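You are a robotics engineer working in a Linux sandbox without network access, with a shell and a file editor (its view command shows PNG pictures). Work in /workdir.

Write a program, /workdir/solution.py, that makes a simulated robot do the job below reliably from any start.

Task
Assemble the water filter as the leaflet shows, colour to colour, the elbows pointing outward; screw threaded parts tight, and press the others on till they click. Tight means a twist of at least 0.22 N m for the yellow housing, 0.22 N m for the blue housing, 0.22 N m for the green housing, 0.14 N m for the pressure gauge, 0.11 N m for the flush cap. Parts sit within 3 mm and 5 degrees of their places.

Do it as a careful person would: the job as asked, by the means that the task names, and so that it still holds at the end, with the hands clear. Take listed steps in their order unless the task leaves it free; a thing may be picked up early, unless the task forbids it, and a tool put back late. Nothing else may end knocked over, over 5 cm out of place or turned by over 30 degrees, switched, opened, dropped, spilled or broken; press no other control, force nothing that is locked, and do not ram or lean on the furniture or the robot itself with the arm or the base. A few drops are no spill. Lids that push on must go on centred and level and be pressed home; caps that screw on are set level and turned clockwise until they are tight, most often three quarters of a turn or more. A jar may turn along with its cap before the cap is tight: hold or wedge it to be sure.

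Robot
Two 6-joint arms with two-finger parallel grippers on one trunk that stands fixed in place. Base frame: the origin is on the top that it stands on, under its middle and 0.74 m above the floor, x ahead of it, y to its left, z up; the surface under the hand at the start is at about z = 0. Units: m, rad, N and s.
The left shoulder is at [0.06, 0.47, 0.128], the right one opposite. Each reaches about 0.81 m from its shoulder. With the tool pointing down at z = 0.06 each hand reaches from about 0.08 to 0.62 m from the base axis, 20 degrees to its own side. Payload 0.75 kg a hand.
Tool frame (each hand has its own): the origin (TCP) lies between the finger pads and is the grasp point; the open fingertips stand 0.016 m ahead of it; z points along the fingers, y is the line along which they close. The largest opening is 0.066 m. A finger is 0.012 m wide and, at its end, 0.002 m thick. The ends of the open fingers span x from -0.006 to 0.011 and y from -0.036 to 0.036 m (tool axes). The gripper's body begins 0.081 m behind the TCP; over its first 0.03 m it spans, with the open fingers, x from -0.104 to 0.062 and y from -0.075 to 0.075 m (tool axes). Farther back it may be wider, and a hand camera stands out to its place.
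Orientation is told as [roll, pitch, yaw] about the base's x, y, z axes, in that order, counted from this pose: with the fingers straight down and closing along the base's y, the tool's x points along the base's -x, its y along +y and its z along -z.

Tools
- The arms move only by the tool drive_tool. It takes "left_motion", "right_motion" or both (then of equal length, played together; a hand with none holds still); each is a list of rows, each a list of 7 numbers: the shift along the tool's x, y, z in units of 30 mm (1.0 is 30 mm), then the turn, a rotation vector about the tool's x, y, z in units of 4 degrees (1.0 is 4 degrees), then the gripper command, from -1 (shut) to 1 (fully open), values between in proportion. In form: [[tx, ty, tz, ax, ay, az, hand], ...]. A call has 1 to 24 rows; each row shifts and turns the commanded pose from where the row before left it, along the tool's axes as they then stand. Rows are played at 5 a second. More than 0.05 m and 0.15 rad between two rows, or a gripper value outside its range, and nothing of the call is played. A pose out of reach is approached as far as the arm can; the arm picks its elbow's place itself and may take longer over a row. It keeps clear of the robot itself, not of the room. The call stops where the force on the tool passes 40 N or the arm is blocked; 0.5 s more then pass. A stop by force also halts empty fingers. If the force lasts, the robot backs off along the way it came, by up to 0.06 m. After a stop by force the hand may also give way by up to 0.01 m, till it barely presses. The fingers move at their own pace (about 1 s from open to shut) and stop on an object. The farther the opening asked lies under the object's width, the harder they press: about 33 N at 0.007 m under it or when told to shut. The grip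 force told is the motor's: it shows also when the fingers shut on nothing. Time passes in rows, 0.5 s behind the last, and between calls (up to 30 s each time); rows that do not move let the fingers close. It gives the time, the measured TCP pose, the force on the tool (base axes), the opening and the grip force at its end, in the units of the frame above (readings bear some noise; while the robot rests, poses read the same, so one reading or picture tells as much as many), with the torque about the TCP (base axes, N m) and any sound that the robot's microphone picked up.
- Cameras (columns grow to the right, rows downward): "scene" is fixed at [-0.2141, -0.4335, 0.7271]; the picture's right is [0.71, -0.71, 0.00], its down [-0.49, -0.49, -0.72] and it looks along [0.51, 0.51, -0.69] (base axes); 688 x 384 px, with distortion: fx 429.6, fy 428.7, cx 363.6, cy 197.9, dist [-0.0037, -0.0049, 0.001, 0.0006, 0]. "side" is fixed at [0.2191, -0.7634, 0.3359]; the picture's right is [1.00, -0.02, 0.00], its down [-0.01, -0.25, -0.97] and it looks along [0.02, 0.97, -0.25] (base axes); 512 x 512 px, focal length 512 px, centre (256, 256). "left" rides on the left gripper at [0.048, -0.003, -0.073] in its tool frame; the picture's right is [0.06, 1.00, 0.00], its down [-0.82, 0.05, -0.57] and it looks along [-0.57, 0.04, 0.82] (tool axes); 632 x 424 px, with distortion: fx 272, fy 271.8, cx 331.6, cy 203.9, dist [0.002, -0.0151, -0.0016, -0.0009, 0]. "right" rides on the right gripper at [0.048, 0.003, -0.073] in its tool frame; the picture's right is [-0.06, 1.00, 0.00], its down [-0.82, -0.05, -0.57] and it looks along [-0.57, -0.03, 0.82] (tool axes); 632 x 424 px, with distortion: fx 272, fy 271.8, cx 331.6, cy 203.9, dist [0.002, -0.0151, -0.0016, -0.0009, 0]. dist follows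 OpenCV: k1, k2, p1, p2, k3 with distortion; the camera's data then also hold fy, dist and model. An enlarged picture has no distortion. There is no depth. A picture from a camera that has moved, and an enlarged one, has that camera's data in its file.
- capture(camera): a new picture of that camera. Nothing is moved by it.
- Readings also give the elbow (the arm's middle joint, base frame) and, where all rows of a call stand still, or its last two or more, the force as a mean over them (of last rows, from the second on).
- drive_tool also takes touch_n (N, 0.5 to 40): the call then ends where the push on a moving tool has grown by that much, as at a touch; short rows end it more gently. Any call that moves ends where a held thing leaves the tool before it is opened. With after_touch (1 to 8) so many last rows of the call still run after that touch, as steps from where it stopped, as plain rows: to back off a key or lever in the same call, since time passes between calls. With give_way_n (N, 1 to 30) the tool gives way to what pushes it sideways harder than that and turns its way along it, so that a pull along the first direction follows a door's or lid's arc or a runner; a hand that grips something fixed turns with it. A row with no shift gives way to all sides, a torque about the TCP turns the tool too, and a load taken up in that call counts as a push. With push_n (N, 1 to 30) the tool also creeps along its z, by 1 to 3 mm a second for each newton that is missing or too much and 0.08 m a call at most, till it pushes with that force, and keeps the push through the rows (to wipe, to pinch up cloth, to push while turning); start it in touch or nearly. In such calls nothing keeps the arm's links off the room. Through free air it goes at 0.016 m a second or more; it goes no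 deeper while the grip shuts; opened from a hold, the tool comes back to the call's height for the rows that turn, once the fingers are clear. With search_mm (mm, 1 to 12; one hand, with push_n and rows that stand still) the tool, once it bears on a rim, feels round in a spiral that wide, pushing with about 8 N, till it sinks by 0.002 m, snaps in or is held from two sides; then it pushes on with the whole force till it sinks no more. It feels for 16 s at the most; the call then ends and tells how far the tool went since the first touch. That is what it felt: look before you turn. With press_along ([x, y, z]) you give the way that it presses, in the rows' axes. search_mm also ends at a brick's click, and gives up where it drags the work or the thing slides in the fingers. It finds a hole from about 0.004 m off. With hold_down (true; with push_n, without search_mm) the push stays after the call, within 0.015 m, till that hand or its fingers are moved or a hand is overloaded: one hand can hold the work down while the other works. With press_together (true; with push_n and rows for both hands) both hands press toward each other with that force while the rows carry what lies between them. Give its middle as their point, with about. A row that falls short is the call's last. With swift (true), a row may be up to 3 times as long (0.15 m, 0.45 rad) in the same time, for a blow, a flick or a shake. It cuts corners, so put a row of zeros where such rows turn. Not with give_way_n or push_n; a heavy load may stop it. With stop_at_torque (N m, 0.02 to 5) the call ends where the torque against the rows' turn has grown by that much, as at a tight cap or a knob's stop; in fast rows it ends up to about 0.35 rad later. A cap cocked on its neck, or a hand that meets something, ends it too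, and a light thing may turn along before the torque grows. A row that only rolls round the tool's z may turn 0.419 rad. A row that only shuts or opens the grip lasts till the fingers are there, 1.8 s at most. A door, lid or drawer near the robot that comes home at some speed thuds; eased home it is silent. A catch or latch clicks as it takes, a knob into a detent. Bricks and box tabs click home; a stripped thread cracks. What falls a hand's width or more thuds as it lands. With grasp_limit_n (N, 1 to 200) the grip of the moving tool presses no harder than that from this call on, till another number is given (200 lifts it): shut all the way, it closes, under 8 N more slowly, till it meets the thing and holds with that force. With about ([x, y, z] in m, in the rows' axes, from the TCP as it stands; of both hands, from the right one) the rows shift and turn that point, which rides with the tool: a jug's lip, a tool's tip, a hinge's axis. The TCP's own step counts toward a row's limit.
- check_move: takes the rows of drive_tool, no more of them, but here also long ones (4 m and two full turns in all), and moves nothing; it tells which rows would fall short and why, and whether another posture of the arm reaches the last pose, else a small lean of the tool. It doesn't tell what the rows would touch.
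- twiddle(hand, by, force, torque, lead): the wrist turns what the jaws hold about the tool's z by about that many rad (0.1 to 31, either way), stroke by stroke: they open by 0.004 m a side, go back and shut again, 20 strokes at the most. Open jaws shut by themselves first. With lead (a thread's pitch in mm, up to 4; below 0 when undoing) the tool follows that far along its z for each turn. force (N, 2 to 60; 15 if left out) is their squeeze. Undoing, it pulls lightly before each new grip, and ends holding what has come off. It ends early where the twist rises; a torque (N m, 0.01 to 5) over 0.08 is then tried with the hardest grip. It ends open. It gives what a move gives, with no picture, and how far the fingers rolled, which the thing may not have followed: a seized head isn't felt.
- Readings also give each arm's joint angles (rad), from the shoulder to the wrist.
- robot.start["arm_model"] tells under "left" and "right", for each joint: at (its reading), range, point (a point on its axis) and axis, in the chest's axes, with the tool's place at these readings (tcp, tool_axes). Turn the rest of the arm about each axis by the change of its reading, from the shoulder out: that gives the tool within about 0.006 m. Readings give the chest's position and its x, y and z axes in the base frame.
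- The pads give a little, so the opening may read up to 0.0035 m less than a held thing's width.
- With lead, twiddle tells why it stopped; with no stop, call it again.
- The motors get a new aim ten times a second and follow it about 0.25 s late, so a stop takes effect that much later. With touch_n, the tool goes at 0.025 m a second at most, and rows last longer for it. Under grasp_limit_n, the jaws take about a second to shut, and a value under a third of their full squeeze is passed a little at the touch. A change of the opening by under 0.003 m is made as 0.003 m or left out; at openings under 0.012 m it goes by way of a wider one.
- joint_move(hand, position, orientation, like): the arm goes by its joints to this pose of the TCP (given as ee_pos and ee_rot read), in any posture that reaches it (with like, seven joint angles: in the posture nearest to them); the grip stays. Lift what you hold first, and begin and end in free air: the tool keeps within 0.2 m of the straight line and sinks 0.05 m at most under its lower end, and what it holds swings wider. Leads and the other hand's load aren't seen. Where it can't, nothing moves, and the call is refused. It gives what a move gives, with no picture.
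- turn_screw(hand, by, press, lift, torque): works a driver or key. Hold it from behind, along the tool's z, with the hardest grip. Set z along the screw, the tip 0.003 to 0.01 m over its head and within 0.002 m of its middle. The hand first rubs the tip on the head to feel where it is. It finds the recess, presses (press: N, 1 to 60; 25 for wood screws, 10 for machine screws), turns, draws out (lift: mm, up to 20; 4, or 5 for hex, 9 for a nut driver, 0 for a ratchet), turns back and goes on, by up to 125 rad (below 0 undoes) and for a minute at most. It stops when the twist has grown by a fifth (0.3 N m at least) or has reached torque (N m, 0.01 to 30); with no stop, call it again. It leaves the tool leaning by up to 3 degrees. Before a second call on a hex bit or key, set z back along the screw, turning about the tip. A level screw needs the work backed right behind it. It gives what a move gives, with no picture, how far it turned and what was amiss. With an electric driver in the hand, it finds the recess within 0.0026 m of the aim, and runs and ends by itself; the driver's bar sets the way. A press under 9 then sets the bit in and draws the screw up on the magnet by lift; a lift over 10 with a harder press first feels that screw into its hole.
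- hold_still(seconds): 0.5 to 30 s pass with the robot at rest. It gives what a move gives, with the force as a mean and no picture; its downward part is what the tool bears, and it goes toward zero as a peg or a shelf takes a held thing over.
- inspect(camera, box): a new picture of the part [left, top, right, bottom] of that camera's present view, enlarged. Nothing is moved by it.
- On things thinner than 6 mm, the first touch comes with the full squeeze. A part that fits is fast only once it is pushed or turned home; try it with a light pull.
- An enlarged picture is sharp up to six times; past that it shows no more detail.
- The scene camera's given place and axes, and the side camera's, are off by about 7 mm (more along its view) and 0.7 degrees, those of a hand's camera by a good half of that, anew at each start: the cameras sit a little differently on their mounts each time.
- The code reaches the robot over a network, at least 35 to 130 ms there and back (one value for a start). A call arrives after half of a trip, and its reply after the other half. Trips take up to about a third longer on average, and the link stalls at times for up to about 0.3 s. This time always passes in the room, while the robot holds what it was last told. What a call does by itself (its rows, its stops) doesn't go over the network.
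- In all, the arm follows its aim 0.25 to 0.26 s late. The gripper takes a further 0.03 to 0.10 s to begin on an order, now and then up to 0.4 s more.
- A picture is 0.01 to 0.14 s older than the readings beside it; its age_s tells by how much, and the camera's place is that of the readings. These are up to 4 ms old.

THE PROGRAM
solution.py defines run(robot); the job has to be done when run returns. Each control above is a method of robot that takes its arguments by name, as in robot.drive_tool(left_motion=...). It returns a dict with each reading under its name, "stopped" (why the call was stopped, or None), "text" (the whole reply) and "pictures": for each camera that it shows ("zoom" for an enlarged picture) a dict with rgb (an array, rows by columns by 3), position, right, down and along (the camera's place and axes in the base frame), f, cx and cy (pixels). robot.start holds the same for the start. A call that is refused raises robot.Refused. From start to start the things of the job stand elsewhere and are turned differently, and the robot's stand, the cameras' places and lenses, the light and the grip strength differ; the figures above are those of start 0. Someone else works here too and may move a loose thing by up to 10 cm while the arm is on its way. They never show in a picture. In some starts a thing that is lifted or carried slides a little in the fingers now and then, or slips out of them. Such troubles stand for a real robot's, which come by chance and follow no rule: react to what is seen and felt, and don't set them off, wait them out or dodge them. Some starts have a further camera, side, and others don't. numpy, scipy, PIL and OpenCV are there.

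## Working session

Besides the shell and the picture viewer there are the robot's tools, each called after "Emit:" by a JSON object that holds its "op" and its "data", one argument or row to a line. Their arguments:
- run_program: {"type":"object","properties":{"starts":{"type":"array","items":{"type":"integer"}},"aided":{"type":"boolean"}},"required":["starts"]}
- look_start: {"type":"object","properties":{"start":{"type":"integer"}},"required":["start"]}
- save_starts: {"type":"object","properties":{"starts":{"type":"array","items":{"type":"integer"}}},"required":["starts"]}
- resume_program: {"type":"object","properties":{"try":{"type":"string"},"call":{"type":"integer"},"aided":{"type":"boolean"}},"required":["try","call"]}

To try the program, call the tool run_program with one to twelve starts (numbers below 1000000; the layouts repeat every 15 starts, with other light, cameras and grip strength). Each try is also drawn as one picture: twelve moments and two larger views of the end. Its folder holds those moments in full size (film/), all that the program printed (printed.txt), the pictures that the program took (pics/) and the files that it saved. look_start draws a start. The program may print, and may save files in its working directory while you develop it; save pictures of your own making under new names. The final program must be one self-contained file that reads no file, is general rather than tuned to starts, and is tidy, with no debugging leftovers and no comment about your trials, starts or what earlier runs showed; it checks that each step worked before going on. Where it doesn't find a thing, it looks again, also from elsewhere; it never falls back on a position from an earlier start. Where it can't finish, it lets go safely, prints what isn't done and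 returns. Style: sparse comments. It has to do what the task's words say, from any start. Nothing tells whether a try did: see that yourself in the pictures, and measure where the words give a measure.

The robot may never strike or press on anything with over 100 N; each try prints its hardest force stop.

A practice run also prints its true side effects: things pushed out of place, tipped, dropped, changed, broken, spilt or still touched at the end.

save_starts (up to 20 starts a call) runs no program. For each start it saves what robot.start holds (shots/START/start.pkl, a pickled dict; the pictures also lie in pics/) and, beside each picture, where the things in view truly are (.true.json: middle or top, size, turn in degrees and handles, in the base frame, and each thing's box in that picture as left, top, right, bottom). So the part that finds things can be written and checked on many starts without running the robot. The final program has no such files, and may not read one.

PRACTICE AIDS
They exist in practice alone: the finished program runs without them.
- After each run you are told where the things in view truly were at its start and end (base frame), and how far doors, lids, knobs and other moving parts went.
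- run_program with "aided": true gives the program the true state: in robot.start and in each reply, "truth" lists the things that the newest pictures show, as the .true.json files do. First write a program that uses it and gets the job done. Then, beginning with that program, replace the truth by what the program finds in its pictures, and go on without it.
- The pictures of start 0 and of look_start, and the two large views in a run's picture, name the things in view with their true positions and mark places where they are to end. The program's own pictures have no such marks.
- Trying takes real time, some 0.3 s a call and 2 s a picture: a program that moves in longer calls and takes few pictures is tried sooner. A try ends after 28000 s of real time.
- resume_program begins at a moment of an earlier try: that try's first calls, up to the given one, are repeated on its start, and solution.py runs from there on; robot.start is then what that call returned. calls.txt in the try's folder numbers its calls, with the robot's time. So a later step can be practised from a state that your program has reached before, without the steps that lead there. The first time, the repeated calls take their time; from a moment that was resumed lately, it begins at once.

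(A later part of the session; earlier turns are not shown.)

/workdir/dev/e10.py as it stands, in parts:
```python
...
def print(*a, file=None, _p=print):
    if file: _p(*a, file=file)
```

```bash
cd /workdir; cat src/80_job.py | head -420
```

```text
class Job:
    PITCH = 0.002

    def __init__(self, robot):
        self.seats = leaflet_steps()
        self.bench = Bench(robot, [seat.name for seat in self.seats])
        self.arm = self.part = self.grip = self.tried = None

    def holding(self):
        width, opening = self.part.shape.width, self.arm.opening
        if self.part.across:
            return 0.6 * min(width, self.part.across) < opening < self.part.opening - 0.005
        return 0.8 * width - 0.002 < opening < width + 0.004

    @property
    def grip_depth(self):
        """How far the part can slide down between the pads before it falls."""
        return TIP - self.grip(self.part.shape.skin)[:, 2].min()

    @property
    def leeway(self):
        return max(0, self.grip_depth - 0.027)

    def see(self, spread=0.005):
        """Measures the part where it stands."""
        part, view = self.part, self.bench.picture(self.arm, self.part)
        tilt = 0.1 if part.shape is RING and part.pose.tilt > 0.1 else 1e-4
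        spreads = [spread, spread, 0.0015, tilt, tilt, 0.2 if part.shape.period or part.fallen else 1e-4]
        steps = (0, -1.8 * spread, 1.8 * spread)
        starts = [(x, y, 0, 0, 0, 0) for x in steps for y in steps]
        fit = best_fit(view, part.shape, part.pose, spreads, starts, pivot=part.middle)
        log('   see', fit.pose.minus(part.pose) * 1000, fit.count, fit.share); dbg(view, part, fit.pose, 'see')
        if fit.count < (15 if fit.share > 0.25 else 50):
            raise Trouble('it is not where it was')
        part.pose = fit.pose

    def see_in_hand(self, seat=None):
        """Measures the part in the fingers and, if it is near, the seat."""
        arm, shape = self.arm, self.part.shape
        if arm.empty or seat and not self.holding():
            raise Trouble('it is not in the fingers')
        view, tool = self.bench.picture(arm, self.part), arm.tool
        spreads = np.array([0.003, 0.0007, 0.003, min(0.008, shape.sway), shape.sway, 0.1 if shape.period > np.pi else 1e-4])
        slides = [np.r_[tool.R @ X * x - Z * down, tool.R @ Y * sway * shape.sway]
                  for down in np.arange(0, max(0.009, self.grip_depth), 0.004)
                  for x, sway in ((0, 0), (0.004, 0), (-0.004, 0), (0, 1.5), (0, -1.5))[:5 if down < 0.009 else 1]]
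        held = Fit(view, shape, tool @ self.grip, spreads * [0.3, 1, 0.3, 1, 0.4, 1], (5, 3, 2), tool(PAD), tool.R)
        spreads[2] = max(0.003, self.grip_depth / 4)
        slid = best_fit(view, shape, tool @ self.grip, spreads, slides, pivot=tool(PAD), axes=tool.R)
        # A seat of the same colour can pass for the part's foot, so a long slide needs clearer proof.
        doubt = np.clip(norm(slid.pose.p - held.pose.p) / 0.005, 1.15, 2)
        fit = slid if slid.count > doubt * held.count + 5 else held
        log('   in hand', (tool.inv @ fit.pose).minus(self.grip) * 1000, fit.count, fit.share, held.count, slid.count)
        if fit.count < 12 or fit.share < 0.2:
            dbg(view, self.part, fit.pose, 'lost')
            if seat:
                raise Trouble('it has slid in the fingers')
            return
        self.grip = tool.inv @ fit.pose
        dbg(view, self.part, fit.pose, 'hand', tp=tool.p, tR=tool.R)
        if seat:
            view.hide(fit.pose(shape.skin))
            self.see_seat(view, seat)

    def see_seat(self, view, seat):
        """Measures the hand against the manifold, or against the housing that bears the seat."""
        arm, tool, base = self.arm, self.arm.tool, seat.base and seat.base.part
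        hide_fingers(view, arm)
        for other in self.bench.parts:
            if other.pose and other is not self.part and other.shape is not RING and not base:
                view.hide(other.pose(other.shape.skin))
        looks, pose = (base.shape, base.pose) if base else (lambda eye: DISCS, self.bench.manifold)
        mark = Fit(view, looks, pose, [0.002, 0.002, 0.0002 if base else 0.002] + [0.003] * 3, (6, 3, 2), tool.p)
        log('   fix', (pose @ mark.pose.inv @ tool).minus(tool) * 1000, mark.count, mark.share)
        if mark.share < 0.2 and mark.wanted > 30:
            raise Trouble('its seat is not where it was')
        if mark.count >= 15:
            arm.fix = (pose @ mark.pose.inv @ tool).minus(arm.chain.pose(arm.q + arm.offsets))
        if base: dbg(view, base, mark.pose, 'base')

    def clear_of(self, pose, hand):
        """The lift that takes the fingers off the part."""
        return Z * (pose(self.part.shape.hull)[:, 2].max() + 0.025 - (pose @ hand)(PAD)[2])

    def grip_pose(self, hand):
        """The tool's pose for a grip, kept from digging into what the part lies on."""
        tool = self.part.pose @ hand
        lowest = tool(hand_points(self.part.opening)[-8:])[:, 2].min()
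        return tool if self.bench.on_rack(self.part.pose) else tool.moved(Z * max(0, self.part.floor - lowest))

    def close_on(self, hand):
        """Brings the open fingers down round the part and shuts them."""
        arm, part = self.arm, self.part
        arm.width, up = part.opening, self.clear_of(part.pose, hand)
        for _ in range(3):
            hover = (part.pose @ hand).moved(up)
            self.bench.travel(arm, arm.within_reach(hover, hover(PAD)) or hover)
            self.see()
            if norm((part.pose @ hand)(PAD) + up - arm.tool(PAD)) < 0.006:
                break
        short = Z * part.straight
        arm.lower(self.grip_pose(hand).moved(short), PAD, 0.002)
        self.see(0.002)
        if norm(self.grip_pose(hand)(PAD) + short - arm.tool(PAD)) > 0.0018:
            arm.lower(self.grip_pose(hand).moved(short), PAD, 0.0012)
        if short.any():
            arm.sink(PAD, self.grip_pose(hand)(PAD)[2])
        log('   at grip', (self.grip_pose(hand)(PAD) - arm.tool(PAD)) * 1000)
        self.shut(hand)

    def shut(self, hand, limit=200):
        arm, part = self.arm, self.part
        arm.jaws(0, limit)
        if not self.holding():
            raise Trouble('the fingers missed it')
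        self.grip = hand.inv.nudged((arm.tool.inv @ part.pose).minus(hand.inv) * [1, 0, 1, 0, 1, part.shape.period > np.pi])
        log('   shut', arm.opening * 1000, self.grip.minus(hand.inv) * 1000)

    def lift(self):
        high = self.arm.tool.moved(Z * (0.02 + self.leeway))
        self.arm.move(self.arm.within_reach(high, high(self.grip.p)) or high, 0.01)

    def take(self, leg):
        """Picks the part up; if it slides far as it is lifted, it is put back and gripped anew."""
        self.bench.use(leg.arm)
        self.arm, self.tried, self.part.across = leg.arm, self.part.pose @ leg.hand, leg.width
        self.arm.fix = np.zeros(6)
        self.close_on(leg.hand)
        for attempt in range(0 if self.part.threaded else 3):
            if attempt:
                self.set_down(self.part.pose)
                self.close_on(leg.hand)
            depth = self.grip_depth
            self.lift()
            self.see_in_hand()
            if self.holding() and depth - self.grip_depth < 0.008:
                break
        self.tried = None

    def at(self, target, rise=0.0):
        return target.moved(Z * rise) @ self.grip.inv

    def carry(self, target, rise):
        goal, load = self.at(target, rise + self.leeway), self.grip(self.part.shape.skin)
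        goal = self.arm.within_reach(goal, goal(self.grip.p)) or goal
        self.bench.travel(self.arm, goal, [self.part], np.r_[load, load + Z * self.leeway])

    def let_go(self, pose, force=0):
        arm, shape = self.arm, self.part.shape
        arm.relax(force)
        arm.jaws(0.014 if shape is RING else self.part.opening)
        self.part.pose, self.grip = pose, None
        arm.move(arm.tool.moved(self.clear_of(pose, pose.inv @ arm.tool)), 0.012)

    def set_down(self, target):
        self.carry(target, 0.02)
        self.see_in_hand()
        self.arm.move(self.at(target, -0.002), 0.004, touching=True)
        self.let_go(target.nudged((self.arm.tool @ self.grip).minus(target) * [1, 1, 0, 0, 0, 1]))

    def height(self, target):
        return self.arm.tool(self.grip.p)[2] - target.p[2]

    def enter(self, seat, target):
        """Lowers the part onto its pin or neck; gives the place to aim at."""
        arm, sleeved = self.arm, seat.passing > seat.entry
        self.carry(target, seat.passing + 0.02)
        self.see_in_hand(seat)
        if sleeved:
            above = self.at(target, seat.passing + 0.006)
            arm.move(arm.within_reach(above, above(self.grip.p)) or above, 0.005)
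            arm.move(self.at(target, seat.passing - 0.012), 0.004, touching=True)
            if self.height(target) > seat.passing - 0.005:
                raise Trouble('it does not go over the cartridge')
        for attempt in range(8):
            aim = target.moved(heading(attempt * 2.4) * 0.001 * (attempt > 1))
            arm.move(self.at(aim, seat.entry + 0.012), 0.008)
            self.see_in_hand(seat)
            if self.part.shape is RING:
                if arm.lower(self.at(target, NECK + 0.002 + max(0, TIP - self.grip.p[2])), self.grip.p):
                    return target
                continue
            arm.lower(self.at(aim, seat.entry + (0.008 if sleeved else 0.003)), self.grip.p)
            arm.move(self.at(aim, seat.entry - 0.003), 0.002, touching=True, rest=1)
            first = self.height(target)
            log('   touch', (arm.tool(self.grip.p) - target.p) * 1000, arm.force, tr(self.part.name))
            if sleeved:
                return aim
            if first > seat.entry + 0.005:
                raise Trouble('something is on its seat')
            arm.push(arm.joints_for(self.at(aim, seat.entry - 0.009)), self.grip.p, 2)
            log('   probe', (arm.tool(self.grip.p) - target.p) * 1000, arm.force, tr(self.part.name))
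            sunk = self.height(target) < min(first - 0.002, seat.entry - 0.0058)
            if sunk and norm((arm.tool(self.grip.p) - aim.p)[:2]) < 0.0035:
                return aim
        raise Trouble('it does not go on')

    def bear_down(self, goal, point, pushes, steer=0.0):
        """Presses a point of the tool down with each force and sideways shift in turn, until the click."""
        arm, drift = self.arm, np.zeros(3)
        out = unit((goal.p - arm.chain.shoulder) * [1, 1, 0])
        for force, ahead, aside in pushes:
            if arm.clicked:
                break
            try:
                arm.push(arm.joints_for(goal.moved(drift + ahead * out + aside * np.cross(Z, out))), point, force)
            except Trouble:
                break
            miss = goal(point) - arm.tool(point)
            if not arm.clicked and (norm(miss[:2]) > 0.007 or miss[2] > 0.008):
                raise Trouble('it slides off its pin')
            drift += steer * miss * [1, 1, 0]
            log('   push', force, ahead, aside, (arm.tool(point) - goal(point)) * 1000, arm.force, arm.clicked, tr(self.part.name))

    def press_in_fingers(self, seat, aim, leg):
        """A part that does not click is let go, which sets it straight on its pin, and gripped anew."""
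        arm = self.arm
        pushes = [(force, 0.013 * leg.lean, 0) for force in (4, 9, 14, 19, 24, 28)]
        if seat.entry > 0.015:
            rocking = (0.003, 0), (-0.003, 0), (0.006, 0), (-0.006, 0), (0, 0.008), (0, -0.008), (0, 0)
            pushes += [(30, *shift) for shift in rocking]
        for attempt in range(3):
            if attempt:
                self.see_seated(aim)
                arm.lower(self.part.pose @ leg.hand, PAD, 0.001)
                self.shut(leg.hand)
            self.bear_down(self.at(aim, 0.002), self.grip.p, pushes)
            self.let_go(aim, 5 * arm.clicked)
            if arm.clicked:
                return

    def press_on_top(self, seat, aim, leg):
        arm, shape = self.arm, self.part.shape
        self.align(aim, leg.hand)
        if self.part.pose.p[2] - aim.p[2] > seat.entry - 0.003:
            raise Trouble('it has not gone onto its pin')
        arm.jaws(0, 15)
        corner = Z * TIP + X * 0.004 * (leg.lean > 0)
        top = Pose(aim.p + Z * (shape.height + 0.001), (aim @ leg.hand).R) @ Pose(-corner)
        arm.lower(top.moved(Z * 0.006), corner, 0.001)
        self.bear_down(top, corner, [(force, 0.013 * leg.lean, 0) for force in (4, 8, 12, 16, 20, 24, 28, 32)], 0.7)
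        arm.relax()
        arm.move(top.moved(Z * 0.01))
        arm.jaws(shape.opening)

    def press(self, seat, aim, leg):
        """Presses a round part home in the fingers, any other with the shut fingertips on its top."""
        arm = self.arm
        if self.part.shape.period:
            self.let_go(aim)
        else:
            self.press_in_fingers(seat, aim, leg)
        if not arm.clicked:
            self.press_on_top(seat, aim, leg)
        if not arm.clicked:
            raise Trouble('it does not click')
        off = self.see_seated(aim, 0.003)
        if off[2] > 0.004 or abs(off[5]) > 0.08:
            raise Trouble('it does not sit right')

    def align(self, home, hand):
        """Turns a part on its pin until it points the right way; once clicked on it no longer turns."""
        arm = self.arm
        for _ in range(5):
            error = self.see_seated(home)[5]
            if abs(error) < 0.03:
                return
            arm.lower(self.part.pose @ hand, PAD, 0.001)
            self.shut(hand, 15)
            self.turn(arm.tool, home.p, error, touching=True, rest=1)
            self.let_go(self.part.pose)
        raise Trouble('it does not point the right way')

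    def seat_ring(self, home):
        """A ring that hangs on its neck is pushed in at its low side and down at its high side."""
        arm = self.arm
        for _ in range(4):
            off = self.see_seated(home)
            if off[2] < 0.0028 and self.part.pose.tilt < 0.13:
                return
            low, planner = unit(self.part.pose.R[:, 2] * [1, 1, 0]), Planner(self.bench, self.part)
            tips = min((Pose(home.p + Z * 0.025, tool_axes(bearing(low) + side)) @ Pose(-Z * TIP)
                        for side in (np.pi / 2, -np.pi / 2)), key=lambda tool: planner.cost(arm, tool))
            arm.jaws(0, 15)
            beside = 0.035 + max(0.004, norm(off[:2]))
            for out, stroke in ((beside, [(beside, 0.022), (0.028, 0.0235), (0.034, 0.022)]), (-0.026, [(-0.026, 0.021)])):
                self.bench.travel(arm, tips.moved(low * out))
                arm.lower(tips.moved(low * out - Z * 0.005), Z * TIP, 0.001)
                for reach, depth in (*stroke, (out, 0)):
                    arm.move(tips.moved(low * reach - Z * depth), 0.004, touching=True)
            arm.jaws(0.04)
        raise Trouble('it hangs on the neck')

    def turn(self, start, centre, angle, force=0, **options):
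        """Turns the hand clockwise from a pose about an upright axis, following the thread; False at a stop."""
        parts = np.linspace(0, angle, 2 + int(abs(angle) / 0.12))[1:]
        way = [start.spun(centre, -Z * part).moved(-Z * max(part, 0) * self.PITCH / (2 * np.pi)) for part in parts]
        way = map(self.arm.joints_for, way)
        return self.arm.follow([q + force * self.arm.give(q, PAD) for q in way], **options)

    def tighten(self, centre, twist):
        """Winds the wrist up in small steps with the hardest grip; True once the part has settled under the twist."""
        arm = self.arm
        arm.jaws(0)
        start, lead = arm.tool, arm.aim - arm.q
        for angle in np.arange(1, 11) * 0.015:
            arm.command([arm.joints_for(start.spun(centre, -Z * angle)) + lead], rest=1)
            log('   tighten', angle, arm.twist, (arm.tool.minus(start)[5] + angle) * 1000)
            if arm.twist > twist and arm.tool.minus(start)[5] + angle > 0.025:
                arm.command([], rest=48)
                log('   held', arm.twist, (arm.tool.minus(start)[5] + angle) * 1000)
                return True
        return False

    def screw(self, seat, aim, lean):
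        arm, part, home = self.arm, self.part, self.bench.manifold @ seat.local
        yaw, length = Planner(self.bench, part).stroke(arm, home, lean)
        hand, rise = part.shape.hand(yaw, lean), np.clip(self.height(home), 0, seat.entry)
        start, tight = self.at(aim, rise), False
        log('   stroke', yaw, length)
        for _ in range(int(40 / max(length, 0.7))):
            part.threaded, part.pose = True, home.moved(Z * rise)
            arm.jaws(0, 0.5 / part.shape.width)
            if not self.holding():
                raise Trouble('the fingers missed it')
            self.grip = arm.tool.inv @ part.pose
            free = self.turn(start, home.p, length, 3, touching=True, stop_at_torque=0.18)
            log('   turned', free, arm.twist, (arm.tool(self.grip.p) - home.p) * 1000, tr(part.name))
            tight = (not free or arm.twist > 0.2) and self.tighten(home.p, 0.15 + 1.5 * seat.twist)
            if tight:
                break
            rise = np.clip(self.height(home), 0, rise)
            arm.relax()
            arm.jaws(part.shape.opening)
            start = home.moved(Z * rise) @ hand
            done = (bearing(start.R[:, 1]) - bearing(arm.tool.R[:, 1]) + 0.3) % (2 * np.pi) - 0.3
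            self.turn(start.spun(home.p, -Z * done), home.p, -done)
            arm.lower(start, PAD, 0.001, 0.006)
        self.let_go(home)
        rise = self.see_seated(home, 0.003)[2]
        part.threaded = rise < seat.entry - 0.002
        if not tight or rise > 0.0035:
            raise Trouble('it does not screw down tight')

    def see_seated(self, home, expected=np.inf):
        """Measures how far the part is off its place; also from elsewhere if that is unclear, too low or higher than expected."""
        arm, part, bench, back, found = self.arm, self.part, self.bench, self.arm.tool, []
        tilt = 0.15 if part.shape is RING else 1e-4
        spreads = [0.0006 + 0.01 * tilt] * 2 + [0.004, tilt, tilt, 0.2 if part.shape.period else 1e-4]
        hung = [np.r_[0.004 * low + 0.007 * Z, 0.3 * np.cross(Z, low)] for low in (X, Y, -X, -Y)]
        hung.append(np.r_[part.pose.p - home.p, np.cross(Z, part.pose.R[:, 2])])
        starts = [np.zeros(6)] + (hung if part.shape is RING else [np.r_[0.006 * Z, 0, 0, 0]])
        for sight in (None, (0, 0.3), (1.2, 0.2), (-1.2, 0.2)):
            view = bench.look(arm, part.middle, *sight, home.p[2] + part.shape.height + 0.04) if sight else bench.picture(arm)
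            fit = view and best_fit(view, part.shape, home, spreads, starts, pivot=home(part.shape.middle))
            if fit: log('   seated', fit.pose.minus(home) * 1000, fit.count, fit.share, tr(part.name)); dbg(view, part, fit.pose, 'seated')
            if fit and fit.count >= 25 and fit.share >= (0.42 if part.shape is RING or part.shape.period > np.pi else 0.22):
                found.append(fit.pose.minus(home))
                if -0.0025 < found[0][2] < expected:
                    break
        if not found:
            raise Trouble('it is not on its seat')
        part.pose = home.nudged(np.median(found, 0))
        if sight:
            bench.travel(arm, back)
        return part.pose.minus(home)

    def fetch(self, seat):
        """Gets the part into a grip that suits its seat, standing it up or handing it over on the table if need be."""
        for _ in range(7):
            leg = Planner(self.bench, self.part).plan(seat)
            self.take(leg)
            if leg.final:
                return leg
            self.set_down(leg.target)
        raise Trouble('no hand gets it to its seat')

    def caught_on(self, part):
        """The seat whose neck a loose ring has fallen over, if any."""
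        local = self.bench.manifold.inv(part.pose.p)
        necks = [seat for seat in self.seats if part.shape is RING and seat.name == part.name]
        return next((seat for seat in necks if norm((local - seat.local.p)[:2]) < 0.018), None)

    def fit(self, seat):
        home = self.bench.manifold @ seat.local
        loose = [part for part in self.bench.parts if part.name == seat.name and part.pose and not part.seat]
        if not loose:
            raise Trouble('it was not found')
        self.part = part = min(loose, key=lambda p: (self.caught_on(p) not in (seat, None), norm(p.pose.p - home.p)))
        if self.caught_on(part) is seat:
            self.arm = min(self.bench.arms, key=lambda arm: norm(arm.chain.shoulder - home.p))
            self.bench.use(self.arm)
            self.see_seat(self.bench.look(self.arm, home.p, 0, 0, 0.1) or self.bench.picture(self.arm), seat)
            self.seat_ring(home)
        else:
            leg = self.fetch(seat)
            self.arm.clicked, home = False, leg.target
            aim = home if part.threaded else self.enter(seat, home)
            if seat.twist:
                self.screw(seat, aim, leg.lean)
            elif part.shape is RING:
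                self.let_go(aim)
                self.seat_ring(aim)
            else:
                self.press(seat, aim, leg)
        log('END', seat.label, tr(part.name))
        part.pose, part.seat, seat.part, self.part = home, seat, part, None

    def put_away(self):
        """Takes the part in the fingers back to the table."""
        arm, part = self.arm, self.part
        R = part.pose.R if part.fallen else np.eye(3)
        self.lift()
        self.see_in_hand()
        part.pose = Pose(arm.tool(self.grip.p), R)
        cost, target = Planner(self.bench, part).resting_place(arm, self.grip.inv, R)
        if cost == np.inf:
            raise Trouble('no room to put it down')
```

```bash
cd /workdir; cat src/80_job.py | sed -n 420,600p; cat src/90_run.py; ls runs/105_start145/pics | head -8; grep -n capture runs/105_start145/calls.txt | awk '{print NR, $0}' | sed -n 95,112p; cat dev/mont.py
```

```text
            raise Trouble('no room to put it down')
        self.set_down(target)

    def free_hand(self):
        """Lets go after trouble. Where it happened is avoided from then on, and a part on the table is to be found anew."""
        if self.part and self.arm:
            self.bench.mishaps.append((self.arm, self.tried or self.arm.tool))
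            carrying = self.grip and not self.part.threaded
            if carrying:
                self.arm.jaws(0)
            if carrying and not self.arm.empty:
                self.put_away()
            else:
                self.arm.relax()
                self.arm.jaws(self.part.opening)
            self.bench.park(self.arm)
            if self.part.floor < 0.01:
                self.part.pose = None
        self.part = self.arm = self.grip = self.tried = None

    def work(self):
        """Does the steps in their order; after any trouble, or a shift of the manifold, all things are found anew."""
        unsure = not self.bench.surveyed
        for seat in self.seats:
            for _ in range(6):
                try:
                    if unsure:
                        self.free_hand()
                        self.bench.start_up()
                        self.bench.survey()
                    unsure = False
                    if not seat.part:
                        save((self, None)); log('STEP', seat.label)
                        self.fit(seat)
                        unsure = norm(self.arm.fix[:2]) > 0.0035
                    break
                except (Trouble, self.bench.robot.Refused) as trouble:
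                    log('TROUBLE', seat.label, trouble, tr(seat.name))
                    print(f'{seat.label}: {trouble}')
                    unsure = True
            else:
                return

    def finish(self):
        """Lets go, takes both hands clear and tells what is not done."""
        for step, *arguments in ((self.free_hand,), *((self.bench.park, arm) for arm in self.bench.arms)):
            try:
                step(*arguments)
            except (Trouble, self.bench.robot.Refused) as trouble:
                print(f'clearing the hands: {trouble}')
        left = [seat.label for seat in self.seats if not seat.part]
        print('Not done: ' + ', '.join(left) if left else 'The filter is assembled.')


def run(robot):
    job = Job(robot)
    try:
        job.work()
    finally:
        job.finish()
000_left.json
000_left.png
000_right.json
000_right.png
000_scene.json
000_scene.png
000_side.json
000_side.png
95 301:301 487.2 s capture
96 303:303 489.0 s capture
97 305:305 491.1 s capture
98 307:307 493.5 s capture
99 309:309 497.0 s capture
100 311:311 500.2 s capture
101 313:313 503.7 s capture
102 315:315 506.1 s capture
103 318:318 509.3 s capture
104 320:320 512.7 s capture
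105 323:323 520.8 s capture
106 325:325 523.0 s capture
107 327:327 525.0 s capture
108 329:329 526.9 s capture
109 331:331 529.3 s capture
110 334:334 533.4 s capture
111 336:336 536.6 s capture
112 338:338 540.0 s capture
import cv2, numpy as np, glob, sys
ims=[]
for a in sys.argv[2:]:
    r,n=a.split(':'); im=cv2.imread(sorted(glob.glob('/workdir/runs/%s/v%04d_*.png'%(r,int(n))))[0])[0:380,130:530].copy(); cv2.putText(im,a,(4,14),0,.5,(255,255,255),1); ims.append(im)
while len(ims)%4 and len(ims)>4: ims.append(0*ims[0])
cv2.imwrite('/workdir/pics/%s.png'%sys.argv[1],np.vstack([np.hstack(ims[i:i+4]) for i in range(0,len(ims),4)]))
```

```bash
cd /workdir; cat src/50_space.py src/70_plan.py; sed -n 1,200p src/40_parts.py
```

```text
def hide_fingers(view, arm):
    for finger in finger_points(arm.opening):
        for section in (0, 4, 8):
            view.hide(arm.tool(finger[section:section + 8]))


def solid(pose, low, high, radius=0.0):
    """A box between two corners, swollen sideways by a radius."""
    return pose @ Pose(np.add(low, high) / 2), np.subtract(high, low) / 2, radius


def post(pose, radius, low, high):
    return solid(pose, (0, 0, low), (0, 0, high), radius)


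PALM = np.concatenate([lattice((-0.02, 0, 0.02), np.linspace(-0.076, 0.076, 15), [-0.081]),
                       lattice((-0.02, 0.02), (-0.076, -0.055, 0.055, 0.076), [-0.098]),
                       lattice((-0.035, 0.035), np.linspace(-0.035, 0.035, 5), [-0.094]),
                       lattice((0.04, 0.062), np.linspace(-0.02, 0.02, 4), (-0.074, -0.097)),
                       lattice(np.linspace(-0.117, -0.045, 7), (-0.026, -0.009, 0.009, 0.026), [-0.102]),
                       lattice([-0.12], (-0.026, 0, 0.026), (-0.125, -0.15)), circles(0.04, (-0.12, -0.15, -0.18, -0.21), 10)])


def hand_points(opening):
    """The hand's surface in the tool's frame; the last eight points are the fingertips."""
    sections = np.array([finger.reshape(4, 4, 3) for finger in finger_points(opening)]).transpose(1, 0, 2, 3).reshape(4, 8, 3)
    edges = [np.linspace(sections[i], sections[i - 1], 3, endpoint=False).reshape(-1, 3) for i in (3, 2, 1)]
    return np.concatenate([PALM, *edges, sections[0]])


class Space:
    """Obstacles. Fingertips may come close to the first few, which things stand on."""

    def __init__(self, floors, others):
        frames, self.halves, self.radii = zip(*floors, *others)
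        self.axes = np.concatenate([f.R for f in frames], 1)
        self.origins = np.concatenate([f.p @ f.R for f in frames])
        self.floors = len(floors)

    def gaps(self, points):
        x, y, z = (np.abs(points @ self.axes - self.origins).reshape(len(points), -1, 3) - self.halves).transpose(2, 0, 1)
        side = np.hypot(np.maximum(x, 0), np.maximum(y, 0)) + np.minimum(np.maximum(x, y), 0) - self.radii
        return np.hypot(np.maximum(side, 0), np.maximum(z, 0)) + np.minimum(np.maximum(side, z), 0)

    def clearance(self, tool, points):
        gaps = self.gaps(tool(points))
        gaps[-24:, :self.floors] += 0.012
        return gaps.min()

    def route(self, arm, goal, points):
        """Joint places to a pose by the lowest way that is clear."""
        def toward_home(pose, distance):
            return pose.moved(distance * unit(arm.chain.shoulder * [0, 1, 0] + 0.2 * X - pose.p * [1, 1, 0]))

        start, best = arm.tool, (-1, None)
        ends = [self.clearance(pose, points) for pose in (start, goal)]
        for slant, level, back in lattice((0, 0.06), (0, 0.12, 0.17, 0.21, 0.25, 0.29, 0.33), (0, 0.08)):
            above = [toward_home(Pose((*end.p[:2], level), end.R), slant) for end in (start, goal)]
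            first, last = [arm.within_reach(pose, pose.p) if level > end.p[2] else end for pose, end in zip(above, (start, goal))]
            if first is None or last is None:
                continue
            stops = [arm.joints_for(first), arm.joints_for(last)]
            if back:
                stops.insert(1, arm.joints_for(toward_home(arm.tool_at(np.mean(stops, 0)), back)))
            way = arm.line(first) if level > start.p[2] else []
            way += [q for a, b in zip([(way or [arm.q])[-1]] + stops[1:], stops[1:]) for q in arm.swing(a, b)]
            way += arm.line(goal, start=last) if level > goal.p[2] else []
            if min(arm.chain.slack(q) for q in way) < min(-0.09, arm.chain.slack(arm.q) - 0.03):
                continue
            poses = [arm.tool_at(q) for q in way]
            wanted = [min(0.022, *(gap + 0.25 * norm((pose.p - end.p)[:2]) - 0.002 for gap, end in zip(ends, (start, goal))))
                      for pose in poses]
            spare = min(self.clearance(pose, points) - gap for pose, gap in zip(poses, wanted))
            if spare >= 0:
                return way
            best = max(best, (spare, way), key=first_item)
        if best[0] < -0.012:
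            raise Unreachable('no clear way')
        return best[1]


class Seat:
    """Where a part ends. entry: how far above that its foot meets the pin; passing: what it has to get over first."""

    def __init__(self, label, name, place, entry, height=0.0, yaw=0.0, twist=0.0, passing=0.0, base=None):
        self.label, self.name, self.entry, self.twist, self.base = label, name, entry, twist, base
        self.local, self.passing = Pose((*place, DECK + height), turn(Z * yaw)), max(passing, entry)
        self.part = None


def leaflet_steps():
    housings = [Seat(c + ' housing', c + ' housing', p, 0.008, 0.004, twist=0.22, passing=0.096) for c, p in NECKS.items()]
    return [*(Seat(f'seal ring on the {c} neck', 'seal ring', p, 0.012) for c, p in NECKS.items()),
            *(Seat(c + ' cartridge', c + ' cartridge', p, 0.018) for c, p in NECKS.items()),
            *housings,
            *(Seat('vent cap on the ' + h.name, 'vent cap', h.local.p[:2], 0.01, 0.12, base=h) for h in housings),
            Seat('flush cap', 'flush cap', PORTS['grey'], 0.012, twist=0.11),
            Seat('pressure gauge', 'pressure gauge', PORTS['white'], 0.012, twist=0.14),
            Seat('tap grip', 'tap grip', PORTS['black'], 0.013),
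            Seat('orange elbow', 'orange elbow', PORTS['orange'], 0.013, yaw=np.pi / 2),
            Seat('teal elbow', 'teal elbow', PORTS['teal'], 0.013, yaw=-np.pi / 2)]


class Leg:
    """One carry: the arm, its pose in the part's frame, and the part's pose at the end. width: across it, if not the usual."""

    def __init__(self, arm, hand, target, lean=0.0, final=False, width=0.0):
        self.arm, self.hand, self.target, self.lean, self.final, self.width = arm, hand, target, lean, final, width


class Planner:
    """Chooses arm, grip and turn for a part, by way of a free spot on the table where one carry won't do."""
    LEANS = (0, 0.15, 0.3, 0.45, 0.6)
    YAWS = np.arange(24) * np.pi / 12

    def __init__(self, bench, part):
        self.bench, self.part, self.shape, self.space = bench, part, part.shape, bench.space([part])
        self.points, self.body, self.allowed = hand_points(self.shape.opening), Space([], bench.body()), {}
        self.least_gap = 0.002

    def cost(self, arm, tool, rise=0.03, points=None):
        q, points = arm.joints_for(tool), self.points if points is None else points
        if min(arm.chain.slack(q), arm.chain.slack(arm.joints_for(tool.moved(Z * rise)))) < 0:
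            return np.inf
        forearm = np.linspace(*arm.chain.links(q + arm.offsets)[2][2:4], 8)
        gap = min(self.space.gaps(forearm).min() - 0.035,
                  *(self.space.clearance(tool.moved(Z * up), points) for up in (0, 0.025, 0.06)))
        if gap < self.least_gap:
            return np.inf
        margin = self.body.clearance(tool, points)
        if margin < 0.028:
            if q.tobytes() not in self.allowed:
                self.allowed[q.tobytes()] = arm.allows(tool)
            if not self.allowed[q.tobytes()]:
                return np.inf
        mishaps = sum(other is arm and norm(pose.p - tool.p) < 0.07 and norm(pose.R - tool.R) < 0.4
                      for other, pose in self.bench.mishaps)
        crowding = (max(0, 0.018 - gap) / 0.008) ** 2 + (max(0, 0.028 - margin) / 0.005) ** 2
        return 3 * mishaps + crowding + 0.1 * q[5] ** 2 + 0.6 * q[3] ** 2

    def grips(self, final):
        """Each way to hold the part: its offset, and the turns about the part that come to the same grip."""
        if self.shape is RING:
            return [(aside, self.YAWS) for aside in (0.0255, -0.0255)]
        if self.shape.period > np.pi:
            return [(0, [middle + off]) for middle in (np.pi, 0)[:2 - final] for off in (0, 0.3, -0.3)]
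        return [(0, [0, np.pi] if self.shape.period else self.YAWS)]

    def best_turn(self, arm, pose, yaws, lean, aside):
        if self.shape is RING and self.bench.on_rack(pose):
            yaws = bearing(self.bench.rack.R[:, 1]) - bearing(pose.R[:, 0]) + np.array([0, np.pi])
        return min((self.cost(arm, pose @ self.shape.hand(yaw, lean, aside)), yaw) for yaw in yaws)

    def stroke(self, arm, pose, lean):
        """The first yaw and the length of the longest clockwise turn that the hand can make on the part."""
        first = bearing(pose.p - arm.chain.shoulder) - bearing(pose.R[:, 0])
        best, run = (0, 0), 0
        for yaw in first + np.arange(-2.7, 2.71, 0.1):
            run = run + 1 if self.cost(arm, pose @ self.shape.hand(yaw, lean), 0.015) < 2.5 + 0.1 * (yaw - first) ** 2 else 0
            best = max(best, ((run - 1) * 0.1, yaw))
        return best[1], best[0]

    def leg(self, arm, lean, pose, target, aside, yaws, end):
        cost, yaw = self.best_turn(arm, pose, yaws, lean, aside)
        return cost, Leg(arm, self.shape.hand(yaw, lean, aside), target @ Pose(R=turn(Z * (end - yaw))), lean, True)

    def endings(self, seat):
        """Each way to hold the part at its seat, with its cost."""
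        target = self.bench.manifold @ seat.local
        for arm in self.bench.arms:
            for lean in self.LEANS:
                for aside, yaws in self.grips(True):
                    if seat.twist:
                        yaw, length = self.stroke(arm, target, lean)
                        cost = 3 / length ** 2 if length > 0.7 else np.inf
                    else:
                        cost, yaw = self.best_turn(arm, target.moved(Z * seat.entry * (self.shape is RING)), yaws, lean, aside)
                    if cost < np.inf:
                        yield cost + (lean / self.shape.ease) ** 2, arm, lean, target, aside, yaws, yaw

    def last_leg(self, endings, pose):
        best = (np.inf, None)
        for cost, arm, lean, *rest in endings:
            if cost < best[0]:
                more, leg = self.leg(arm, lean, pose, *rest)
                best = min(best, (cost + more, leg), key=first_item)
        return best

    def spots(self, arms):
        """Free places on the table, those that the arms reach best first."""
        grid = lattice(np.arange(0.1, 0.53, 0.02), np.arange(-0.36, 0.37, 0.02), [0.01])
        room = self.space.gaps(grid)[:, 1:].min(1) - max(self.shape.span, self.shape.height / 2 * self.part.fallen)
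        far = sum(np.maximum(np.linalg.norm((grid - arm.chain.shoulder)[:, :2], axis=1) - 0.47, 0) for arm in arms)
        cost = far / 0.05 + np.maximum(0.065 - room, 0) / 0.015 + 2 * np.linalg.norm(grid - self.part.pose.p, axis=1)
        found = []
        for spot in grid[room > 0.025][np.argsort(cost[room > 0.025])] * [1, 1, 0]:
            if len(found) < 5 and all(norm(spot - other) > 0.05 for other in found):
                found.append(spot)
        return found

    def level_grips(self, pose, leans, every=False):
        """Grips that close level across the part, as (cost, leg, axis to tip it about); every: also those that can't tip it."""
        shape = self.shape
        holds, yaws = [shape.hold], self.YAWS[::2] if abs(pose.R[2, 2]) > 0.86 else [bearing(-pose.R[:, 2])]
        if every and shape.height > 0.05:
            holds.extend(np.arange(0.02, shape.height - 0.01, 0.022))
        elif every and abs(pose.R[2, 2]) < 0.2:
            yaws.append(yaws[0] + np.pi / 2)
        for yaw in yaws:
            hinge = np.cross(Z, heading(yaw))
            for hold in holds:
                across = (pose(shape.hull) - pose(Z * hold)) @ hinge
                pad, width = pose(Z * hold) + hinge * (across.min() + across.max()) / 2, np.ptp(across) + 0.001
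                points = hand_points(snug(width))
                for lean, R in [(lean, R) for lean in leans for R in (tool_axes(yaw, lean), tool_axes(yaw + np.pi, -lean))]:
                    tool = Pose(pad, R) @ Pose(-PAD)
                    tool = tool.moved(Z * max(0, self.part.floor + 0.0015 - tool(points[-8:])[:, 2].min()))
                    for arm in self.bench.arms:
                        cost = self.cost(arm, tool, points=points) + every * (4 * lean ** 2 + 30 * abs(hold - shape.height / 2))
                        yield cost, Leg(arm, pose.inv @ tool, None, width=width), hinge

    def resting_places(self, arm, hand, R):
        """Where the part can be put down with such axes, turned any way about the upright, with the costs."""
        rest = Pose(R=R) if R[2, 2] > 0.999 else self.shape.resting(R)
        for spot in self.spots([arm]):
            for yaw in self.YAWS:
                target = Pose(spot, turn(Z * yaw)) @ rest
                yield self.cost(arm, target @ hand), target

    def resting_place(self, arm, hand, R):
        return min(self.resting_places(arm, hand, R), key=first_item, default=(np.inf, None))

    def righting(self):
        """Tips a fallen part toward upright in the fingers, or first lays it where that can be done."""
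        pose, best = self.part.pose, (np.inf, None)
        angle = np.pi / 2 if pose.tilt > 2.6 else pose.tilt
        leans = angle / 2 + np.array([0, -0.13, 0.13])
        for cost, leg, hinge in sorted(self.level_grips(pose, leans), key=first_item)[:8]:
            if cost < best[0]:
                more, leg.target = self.resting_place(leg.arm, leg.hand, turn(hinge * angle) @ pose.R)
                best = min(best, (cost + more, leg), key=first_item)
        log('   tipping', best[0])
        if best[0] > 9:
            for cost, leg, _ in sorted(self.level_grips(pose, (0, 0.3, -0.3, 0.6, -0.6), True), key=first_item)[:3]:
                for more, target in sorted(self.resting_places(leg.arm, leg.hand, pose.R), key=first_item)[:50]:
                    if 4 + cost + more < best[0]:
                        after = min(grip[0] for grip in self.level_grips(target, leans[:1]))
                        shift = Leg(leg.arm, leg.hand, target, width=leg.width)
                        best = min(best, (4 + cost + more + after, shift), key=first_item)
        return best

    def freeing(self):
        """Takes a standing part out of a tight place by any grip at all."""
        cost, leg, _ = min(self.level_grips(self.part.pose, (*self.LEANS, 0.8), True), key=first_item)
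        more, leg.target = self.resting_place(leg.arm, leg.hand, self.part.pose.R)
        return cost + more, leg

    def toward(self, seat):
        endings = sorted(self.endings(seat), key=first_item)
        if not endings:
            return np.inf, None
        if self.part.threaded:
            cost, arm, lean, target, _, _, yaw = endings[0]
            self.part.pose = Pose(self.part.pose.p, target.R)
            return cost, Leg(arm, self.shape.hand(yaw, lean), target, lean, True)
        best = self.last_leg(endings, self.part.pose)
        log('   direct', best[0], [(round(e[0], 2), e[1].side, e[2]) for e in endings[:4]])
        if best[0] > endings[0][0] + 2:
            starts = [(self.best_turn(arm, self.part.pose, yaws, lean, aside), arm, lean, aside, yaws)
                      for arm in self.bench.arms for lean in (*self.LEANS, -0.4) for aside, yaws in self.grips(False)]
            starts = [(cost + 4 * lean ** 2, yaw, arm, lean, *rest) for (cost, yaw), arm, lean, *rest in starts]
            starts.sort(key=first_item)
            for spot in self.spots([starts[0][2], endings[0][1]]):
                for pose in (Pose(spot, turn(Z * yaw)) for yaw in (self.YAWS[::3] if self.shape.period else [0])):
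                    after = 2 + self.last_leg(endings[:6], pose)[0]
                    for cost, yaw, arm, lean, aside, yaws in starts:
                        if after + cost < best[0]:
                            more, end = self.best_turn(arm, pose, yaws, lean, aside)
                            leg = Leg(arm, self.shape.hand(yaw, lean, aside), pose @ Pose(R=turn(Z * (end - yaw))))
                            best = min(best, (after + cost + more, leg), key=first_item)
        return best if best[0] < np.inf else self.freeing()

    def plan(self, seat):
        """The next carry. Where no grip is clear, the hand may brush the part's neighbours."""
        for self.least_gap in (0.002, -0.005):
            cost, leg = self.righting() if self.part.fallen else self.toward(seat)
            if cost < np.inf:
                log('   plan', cost, self.least_gap * 1000, leg.arm.side, leg.lean, leg.width * 1000, leg.target.p * 1000, np.degrees(leg.target.tilt))
                return leg
        raise Trouble('no hand gets a grip on it')


class Lathe:
    """A turned piece: (radius, height) corners in mm from foot to top, each with the colour of the face after it.

    flank: how far from its axis the eye has to be, per height, to make out its edges.
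    """

    def __init__(self, corners, pose=Pose(), flank=0.0):
        self.flank = flank
        self.corners = np.array([c[:2] for c in corners]) / 1000
        self.colours, self.pose = [c[2] for c in corners], pose
        self.faces = unit(np.diff(self.corners, axis=0))
        self.normals = self.faces[:, ::-1] * [1, -1]

    def contains(self, points):
        local = self.pose.inv(points)
        radius, z, inside = np.hypot(local[..., 0], local[..., 1]), local[..., 2], np.zeros(points.shape[:-1], bool)
        for (r0, z0), (r1, z1) in zip(self.corners, self.corners[1:]):
            if z1 > z0:
                inside |= (z > z0) & (z <= z1) & (radius < r0 + (r1 - r0) * (z - z0) / (z1 - z0) - 3e-4)
        return inside & (z > self.corners[0, 1] + 3e-4) & (z < self.corners[-1, 1] - 3e-4)

    def edges(self, eye):
        eye, R = self.pose.inv(eye), self.pose.R.T
        usable = [c is not None and np.hypot(*eye[:2]) >= self.flank * abs(eye[2]) for c in self.colours]
        for i, (r, z) in enumerate(self.corners[1:-1]):
            count = int(np.clip(r * 6000, 28, 72))
            out = heading(np.arange(count) * 2 * np.pi / count)
            points = r * out + Z * z
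            normals = [n[0] * out + n[1] * Z for n in self.normals[i:i + 2]]
            seen = [((eye - points) * n).sum(1) > 0 for n in normals]
            convex = self.faces[i + 1] @ self.normals[i] < -0.1
            for k in (0, 1):
                if usable[i + k]:
                    face = self.faces[i + k] * (1 - 2 * k)
                    colour, other = self.colours[i + k], self.colours[i + 1 - k]
                    rim = seen[k] & (~seen[1 - k] & convex | seen[1 - k] & (other != colour) & (k == 0 or not usable[i]))
                    yield self.pose(points[rim]), np.cross(Z, out[rim]) @ R, (face[0] * out[rim] + face[1] * Z) @ R, colour
        for i, (nr, nz) in enumerate(self.normals):
            (r, z), length = self.corners[i], norm(self.corners[i + 1] - self.corners[i])
            cosine = (nr * r + nz * (z - eye[2])) / (nr * np.hypot(*eye[:2]) + 1e-12)
            if usable[i] and abs(cosine) < 1 and length > 0.0035:
                for out in heading(bearing(eye) + np.arccos(cosine) * np.array([1, -1])):
                    face = self.faces[i, 0] * out + self.faces[i, 1] * Z
                    points = r * out + Z * z + np.arange(0.001, length - 0.0005, 0.0015)[:, None] * face
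                    yield self.pose(points), face @ R, (nr * out + nz * Z) @ R, self.colours[i]


class Washer:
    def __init__(self, inner, outer, thickness, colour):
        self.radii, self.thickness, self.colour = (inner, outer), thickness, colour

    def contains(self, points):
        radius = np.hypot(points[..., 0], points[..., 1])
        return (radius > self.radii[0] + 3e-4) & (radius < self.radii[1] - 3e-4) & (np.abs(points[..., 2] - 0.002) < 0.001)

    def edges(self, eye):
        out = heading(np.arange(72) * np.pi / 36)
        core, along = np.mean(self.radii) * out + Z * 0.002, np.cross(Z, out)
        for side in (1, -1):
            outward = side * unit(np.cross(along, eye - core))
            wide = np.sign((outward * out).sum(1))[:, None] * out * np.diff(self.radii)
            yield core + (wide + np.sign(outward[:, 2:]) * Z * self.thickness) / 2, along, outward, self.colour


class Block:
    """A box with rounded edges."""

    def __init__(self, centre, half, rounding, colour):
        self.centre, self.half, self.rounding, self.colour = np.array(centre), np.array(half), rounding, colour

    def contains(self, points):
        beyond = np.maximum(np.abs(points - self.centre) - self.half + self.rounding, 0)
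        return np.linalg.norm(beyond, axis=-1) < self.rounding - 3e-4

    def edges(self, eye):
        core, axes = self.half - self.rounding, np.eye(3)
        for i in range(3):
            for a, b in ((a * axes[i - 1], b * axes[i - 2]) for a in (1, -1) for b in (1, -1)):
                corner = self.centre + (a + b) * core
                outward = unit(np.cross(axes[i], eye - corner))
                outward *= np.sign(outward @ (a + b))
                if min(outward @ a, outward @ b) > 0:
                    points = corner + self.rounding * outward + np.arange(-core[i], core[i], 0.0012)[:, None] * axes[i]
                    yield points, axes[i], outward, self.colour


class Shape:
    """A part's looks and how it is held. Its origin is the middle of its foot; a spout or blade lies along x.

    level: the height of its most telling cross-section. sway: how far it may swing between the pads. ease: how far
    the hand may lean with it. falls: each way it can lie, as its tilt and the side that it tilts to, in degrees.
    rough: the depth of its flutes.
    """

    def __init__(self, pieces, colour, radius, height, level, hold,
                 width=None, boxes=None, period=0, sway=0.06, ease=0.35, falls=(), rough=0.0):
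        self.pieces, self.colour, self.radius, self.height, self.level, self.hold = pieces, colour, radius, height, level, hold
        self.width, self.period, self.sway, self.ease, self.rough = width or 2 * radius, period, sway, ease, rough
        self.opening = min(MAX_OPEN, self.width + 0.02)
        self.boxes = boxes or [((0, 0, 0), (0, 0, height), radius)]
        self.skin = np.concatenate([circles(swell, np.linspace(low[2], high[2], 2 + int((high[2] - low[2]) / 0.025))) + (x, 0, 0)
                                    for low, high, swell in self.boxes for x in {low[0], high[0]}])
        self.span = np.hypot(*self.skin[:, :2].T).max()
        across = np.arange(-self.span, self.span, 0.001)
        cloud = lattice(across, across, np.arange(0.0005, height, 0.001))
        cloud = cloud[self.contains(cloud)]
        bulk = cloud[np.hypot(*cloud[:, :2].T) > 0.005, 2]
        self.hull, self.middle = cloud[ConvexHull(cloud).vertices], Z * (bulk.min() + bulk.max()) / 2
        self.rests = [Pose()] + [self.resting(turn(Y * tilt) @ turn(-Z * side)) for tilt, side in np.radians(falls)]

    def resting(self, R):
        """The pose with these axes that lies on a floor, its middle over the origin."""
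        return Pose(-R @ self.middle * [1, 1, 0] + Z * (0.0005 - (self.hull @ R[2]).min()), R)

    def turns(self, rest, step):
        """The turns about the upright that make a resting part look different."""
        return np.arange(0, (2 * np.pi if np.sin(rest.tilt) > 0.1 else self.period or step) - 1e-6, step)

    def contains(self, points):
        return np.any([piece.contains(points) for piece in self.pieces], axis=0)

    def __call__(self, eye):
        outline = Outline(self.rough)
        for piece in self.pieces:
            for points, along, outward, colour in piece.edges(eye):
                if len(points):
                    ray = points[:, None] + np.r_[1:12, 12:110:4][:, None] / 1000 * unit(eye - points)[:, None]
                    outline.add(points, along, outward, colour, keep=~self.contains(ray).any(1))
        return outline

    def hand(self, yaw, lean, aside=0.0):
        """The tool's pose, in the part's frame, for a grip."""
        return Pose(Z * self.hold + heading(yaw) * 0.003 * (lean < 0), tool_axes(yaw, lean)) @ Pose(Y * aside - PAD)


def cartridge(c):
    band = {'yellow': 'white', 'blue': 'black', 'green': None}[c]
    body = Lathe([(0, 0, c), (15.9, 0, c), (15.9, 20.5, band), (15.9, 39.7, c), (15.9, 69.8, band), (15.9, 86, c), (15.9, 95, c),
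                  (12.8, 100, c), (0, 100, c)])
    return Shape([body], c, 0.016, 0.1, 0.093, 0.042, ease=0.1, falls=[(90, 0)])


def housing(c):
    cap = Lathe([(0, 99, c), (26.6, 99, c), (26.6, 111.3, c), (24.6, 115.8, c), (0, 115.8, c)])
    nipple = Lathe([(0, 116, None), (4, 116, 'white'), (4, 124.8, 'white'), (3, 125.8, 'white'), (0, 125.8, None)])
    collar = Lathe([(0, 0, None), (26.8, 0, c), (26.8, 21, None), (0, 21, None)], flank=0.8)
    boxes = [((0, 0, 0), (0, 0, 0.116), 0.027), ((0, 0, 0.116), (0, 0, 0.126), 0.004)]
    return Shape([cap, nipple, collar], c, 0.027, 0.126, 0.11, 0.107,
                 boxes=boxes, sway=0.004, ease=0.05, falls=[(90, 0)], rough=0.0004)


def elbow(c):
    spout = Lathe([(0, 9, c), (6.4, 9, c), (6.4, 20.3, None), (5.8, 20.3, 'white'), (5.8, 23.8, 'white'), (0, 23.8, None)],
                  Pose(Z * 0.027, turn(Y * np.pi / 2)))
    body = Lathe([(0, 0, c), (11.6, 0, c), (11.6, 17, c), (10.5, 17, c), (10.5, 33.8, c), (8.4, 37, c), (0, 37, c)])
    boxes = [((0, 0, 0), (0, 0, 0.037), 0.012), ((0.017, 0, 0.02), (0.017, 0, 0.034), 0.008)]
    return Shape([body, spout], c, 0.012, 0.037, 0.027, 0.025,
                 width=0.021, boxes=boxes, period=2 * np.pi, sway=0.03, falls=[(95, 80), (95, -80), (180, 0)])


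def knob(c, radius, bore, height, bevel, hold):
    body = Lathe([(0, 0, 'hole'), (bore, 0, c), (radius, 0, c), (radius, height - bevel, c),
                  (radius - bevel, height, c), (0, height, c)])
    return Shape([body], c, radius / 1000, height / 1000, 0.77 * height / 1000, hold, sway=0.02, falls=[(90, 0), (180, 0)])


def gauge():
    body = Lathe([(0, 0, 'hole'), (4.8, 0, None), (12, 0, None), (12, 16.3, 'grey'), (20, 16.3, 'grey'),
                  (20, 32, None), (18, 32, 'dial'), (0, 32, None)])
    return Shape([body], 'plain', 0.02, 0.032, 0.0315, 0.024, sway=0.02, falls=[(64, 0), (90, 0), (180, 0)])


def tap():
    hub = Lathe([(0, 0, 'black'), (11.7, 0, 'black'), (11.7, 16.2, 'black'), (0, 16.2, None)])
    blade = Block((0, 0, 0.0231), (0.0197, 0.0058, 0.0069), 0.003, 'black')
    boxes = [((0, 0, 0), (0, 0, 0.017), 0.012), ((-0.015, 0, 0.017), (0.015, 0, 0.03), 0.006)]
    return Shape([hub, blade], 'black', 0.012, 0.03, 0.025, 0.0275,
                 width=0.012, boxes=boxes, period=np.pi, sway=0.03, falls=[(114, 90), (90, 69), (90, -69), (63, 0), (180, 0)])


RING = Shape([Washer(0.0221, 0.0274, 0.0031, 'black')], 'black', 0.0275, 0.004, 0.002, 0.0045,
             width=0.005, falls=[(22, 0), (42, 0), (65, 0)])
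GAUGE = gauge()
SHAPES = {'seal ring': RING, 'pressure gauge': GAUGE, 'tap grip': tap(),
          'vent cap': knob('red', 8.7, 4, 17, 1.7, 0.0125), 'flush cap': knob('grey', 12.7, 5.1, 22, 3.2, 0.013),
          'orange elbow': elbow('orange'), 'teal elbow': elbow('teal')}
for _colour in NECKS:
    SHAPES[_colour + ' cartridge'], SHAPES[_colour + ' housing'] = cartridge(_colour), housing(_colour)


def snug(width):
    return min(MAX_OPEN, width + 0.013)


class Part:
    """One thing of the kit. across: its width between the fingers, if not the usual."""

    def __init__(self, name):
```

```bash
cd /workdir; ls runs/105_start145/pics/*.png | sed -n 88,100p; grep -n capture runs/105_start145/calls.txt | awk '{print NR, $0}' | sed -n 86,95p
```

```text
runs/105_start145/pics/285_right.png
runs/105_start145/pics/287_right.png
runs/105_start145/pics/298_right.png
runs/105_start145/pics/301_right.png
runs/105_start145/pics/303_right.png
runs/105_start145/pics/307_right.png
runs/105_start145/pics/310_right.png
runs/105_start145/pics/319_left.png
runs/105_start145/pics/321_left.png
runs/105_start145/pics/327_left.png
runs/105_start145/pics/338_left.png
runs/105_start145/pics/340_left.png
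runs/105_start145/pics/342_left.png
86 262:262 422.0 s capture
87 264:264 425.7 s capture
88 266:266 428.0 s capture
89 270:270 432.1 s capture
90 273:273 439.9 s capture
91 281:281 457.7 s capture
92 283:283 459.9 s capture
93 289:289 466.7 s capture
94 299:299 484.9 s capture
95 301:301 487.2 s capture
```

```bash
cd /workdir; cat > dev/around.py <<'E'
import cv2, numpy as np, glob, sys, re
# usage: around.py run call before after out
run, call, before, after, out = sys.argv[1], int(sys.argv[2]), int(sys.argv[3]), int(sys.argv[4]), sys.argv[5]
caps = [int(l.split()[0]) for l in open(f'/workdir/runs/{run}/calls.txt') if 'capture' in l]
files = sorted([f for f in glob.glob(f'/workdir/runs/{run}/pics/*.png') if not f.split('/')[-1].startswith('000_')], key=lambda f: int(f.split('/')[-1].split('_')[0]))
print(len(caps), len(files))
i = sum(c <= call for c in caps)
ims = []
for k in range(i - before, min(i + after, len(files))):
    im = cv2.imread(files[k]); im = cv2.resize(im, (632, 424))
    cv2.putText(im, f'call {caps[k]} ' + files[k].split('/')[-1], (4, 16), 0, .6, (255, 255, 255), 2); ims.append(im)
while len(ims) % 3: ims.append(0 * ims[0])
cv2.imwrite(f'/workdir/pics/{out}.png', np.vstack([np.hstack(ims[j:j + 3]) for j in range(0, len(ims), 3)]))
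E
python3 dev/around.py 105_start145 290 6 3 a145; sed -n 255,290p runs/105_start145/calls.txt | tr '\n' ';'
```

```text
203 203
255 413.4 s drive_tool;256 414.7 s drive_tool;257 416.0 s drive_tool;258 417.2 s drive_tool;259 418.1 s drive_tool;260 419.6 s drive_tool;261 421.9 s drive_tool;262 422.0 s capture;263 425.6 s drive_tool;264 425.7 s capture;265 427.8 s drive_tool;266 428.0 s capture;267 429.3 s drive_tool;268 430.9 s drive_tool;269 431.9 s drive_tool;270 432.1 s capture;271 438.2 s drive_tool;272 439.8 s drive_tool;273 439.9 s capture;274 442.3 s drive_tool;275 443.1 s drive_tool;276 444.2 s drive_tool;277 445.7 s drive_tool;278 450.9 s drive_tool;279 456.4 s drive_tool;280 457.6 s drive_tool;281 457.7 s capture;282 459.8 s drive_tool;283 459.9 s capture;284 461.9 s drive_tool;285 462.9 s drive_tool;286 464.0 s drive_tool;287 465.5 s drive_tool;288 466.6 s drive_tool;289 466.7 s capture;290 469.6 s drive_tool;
```

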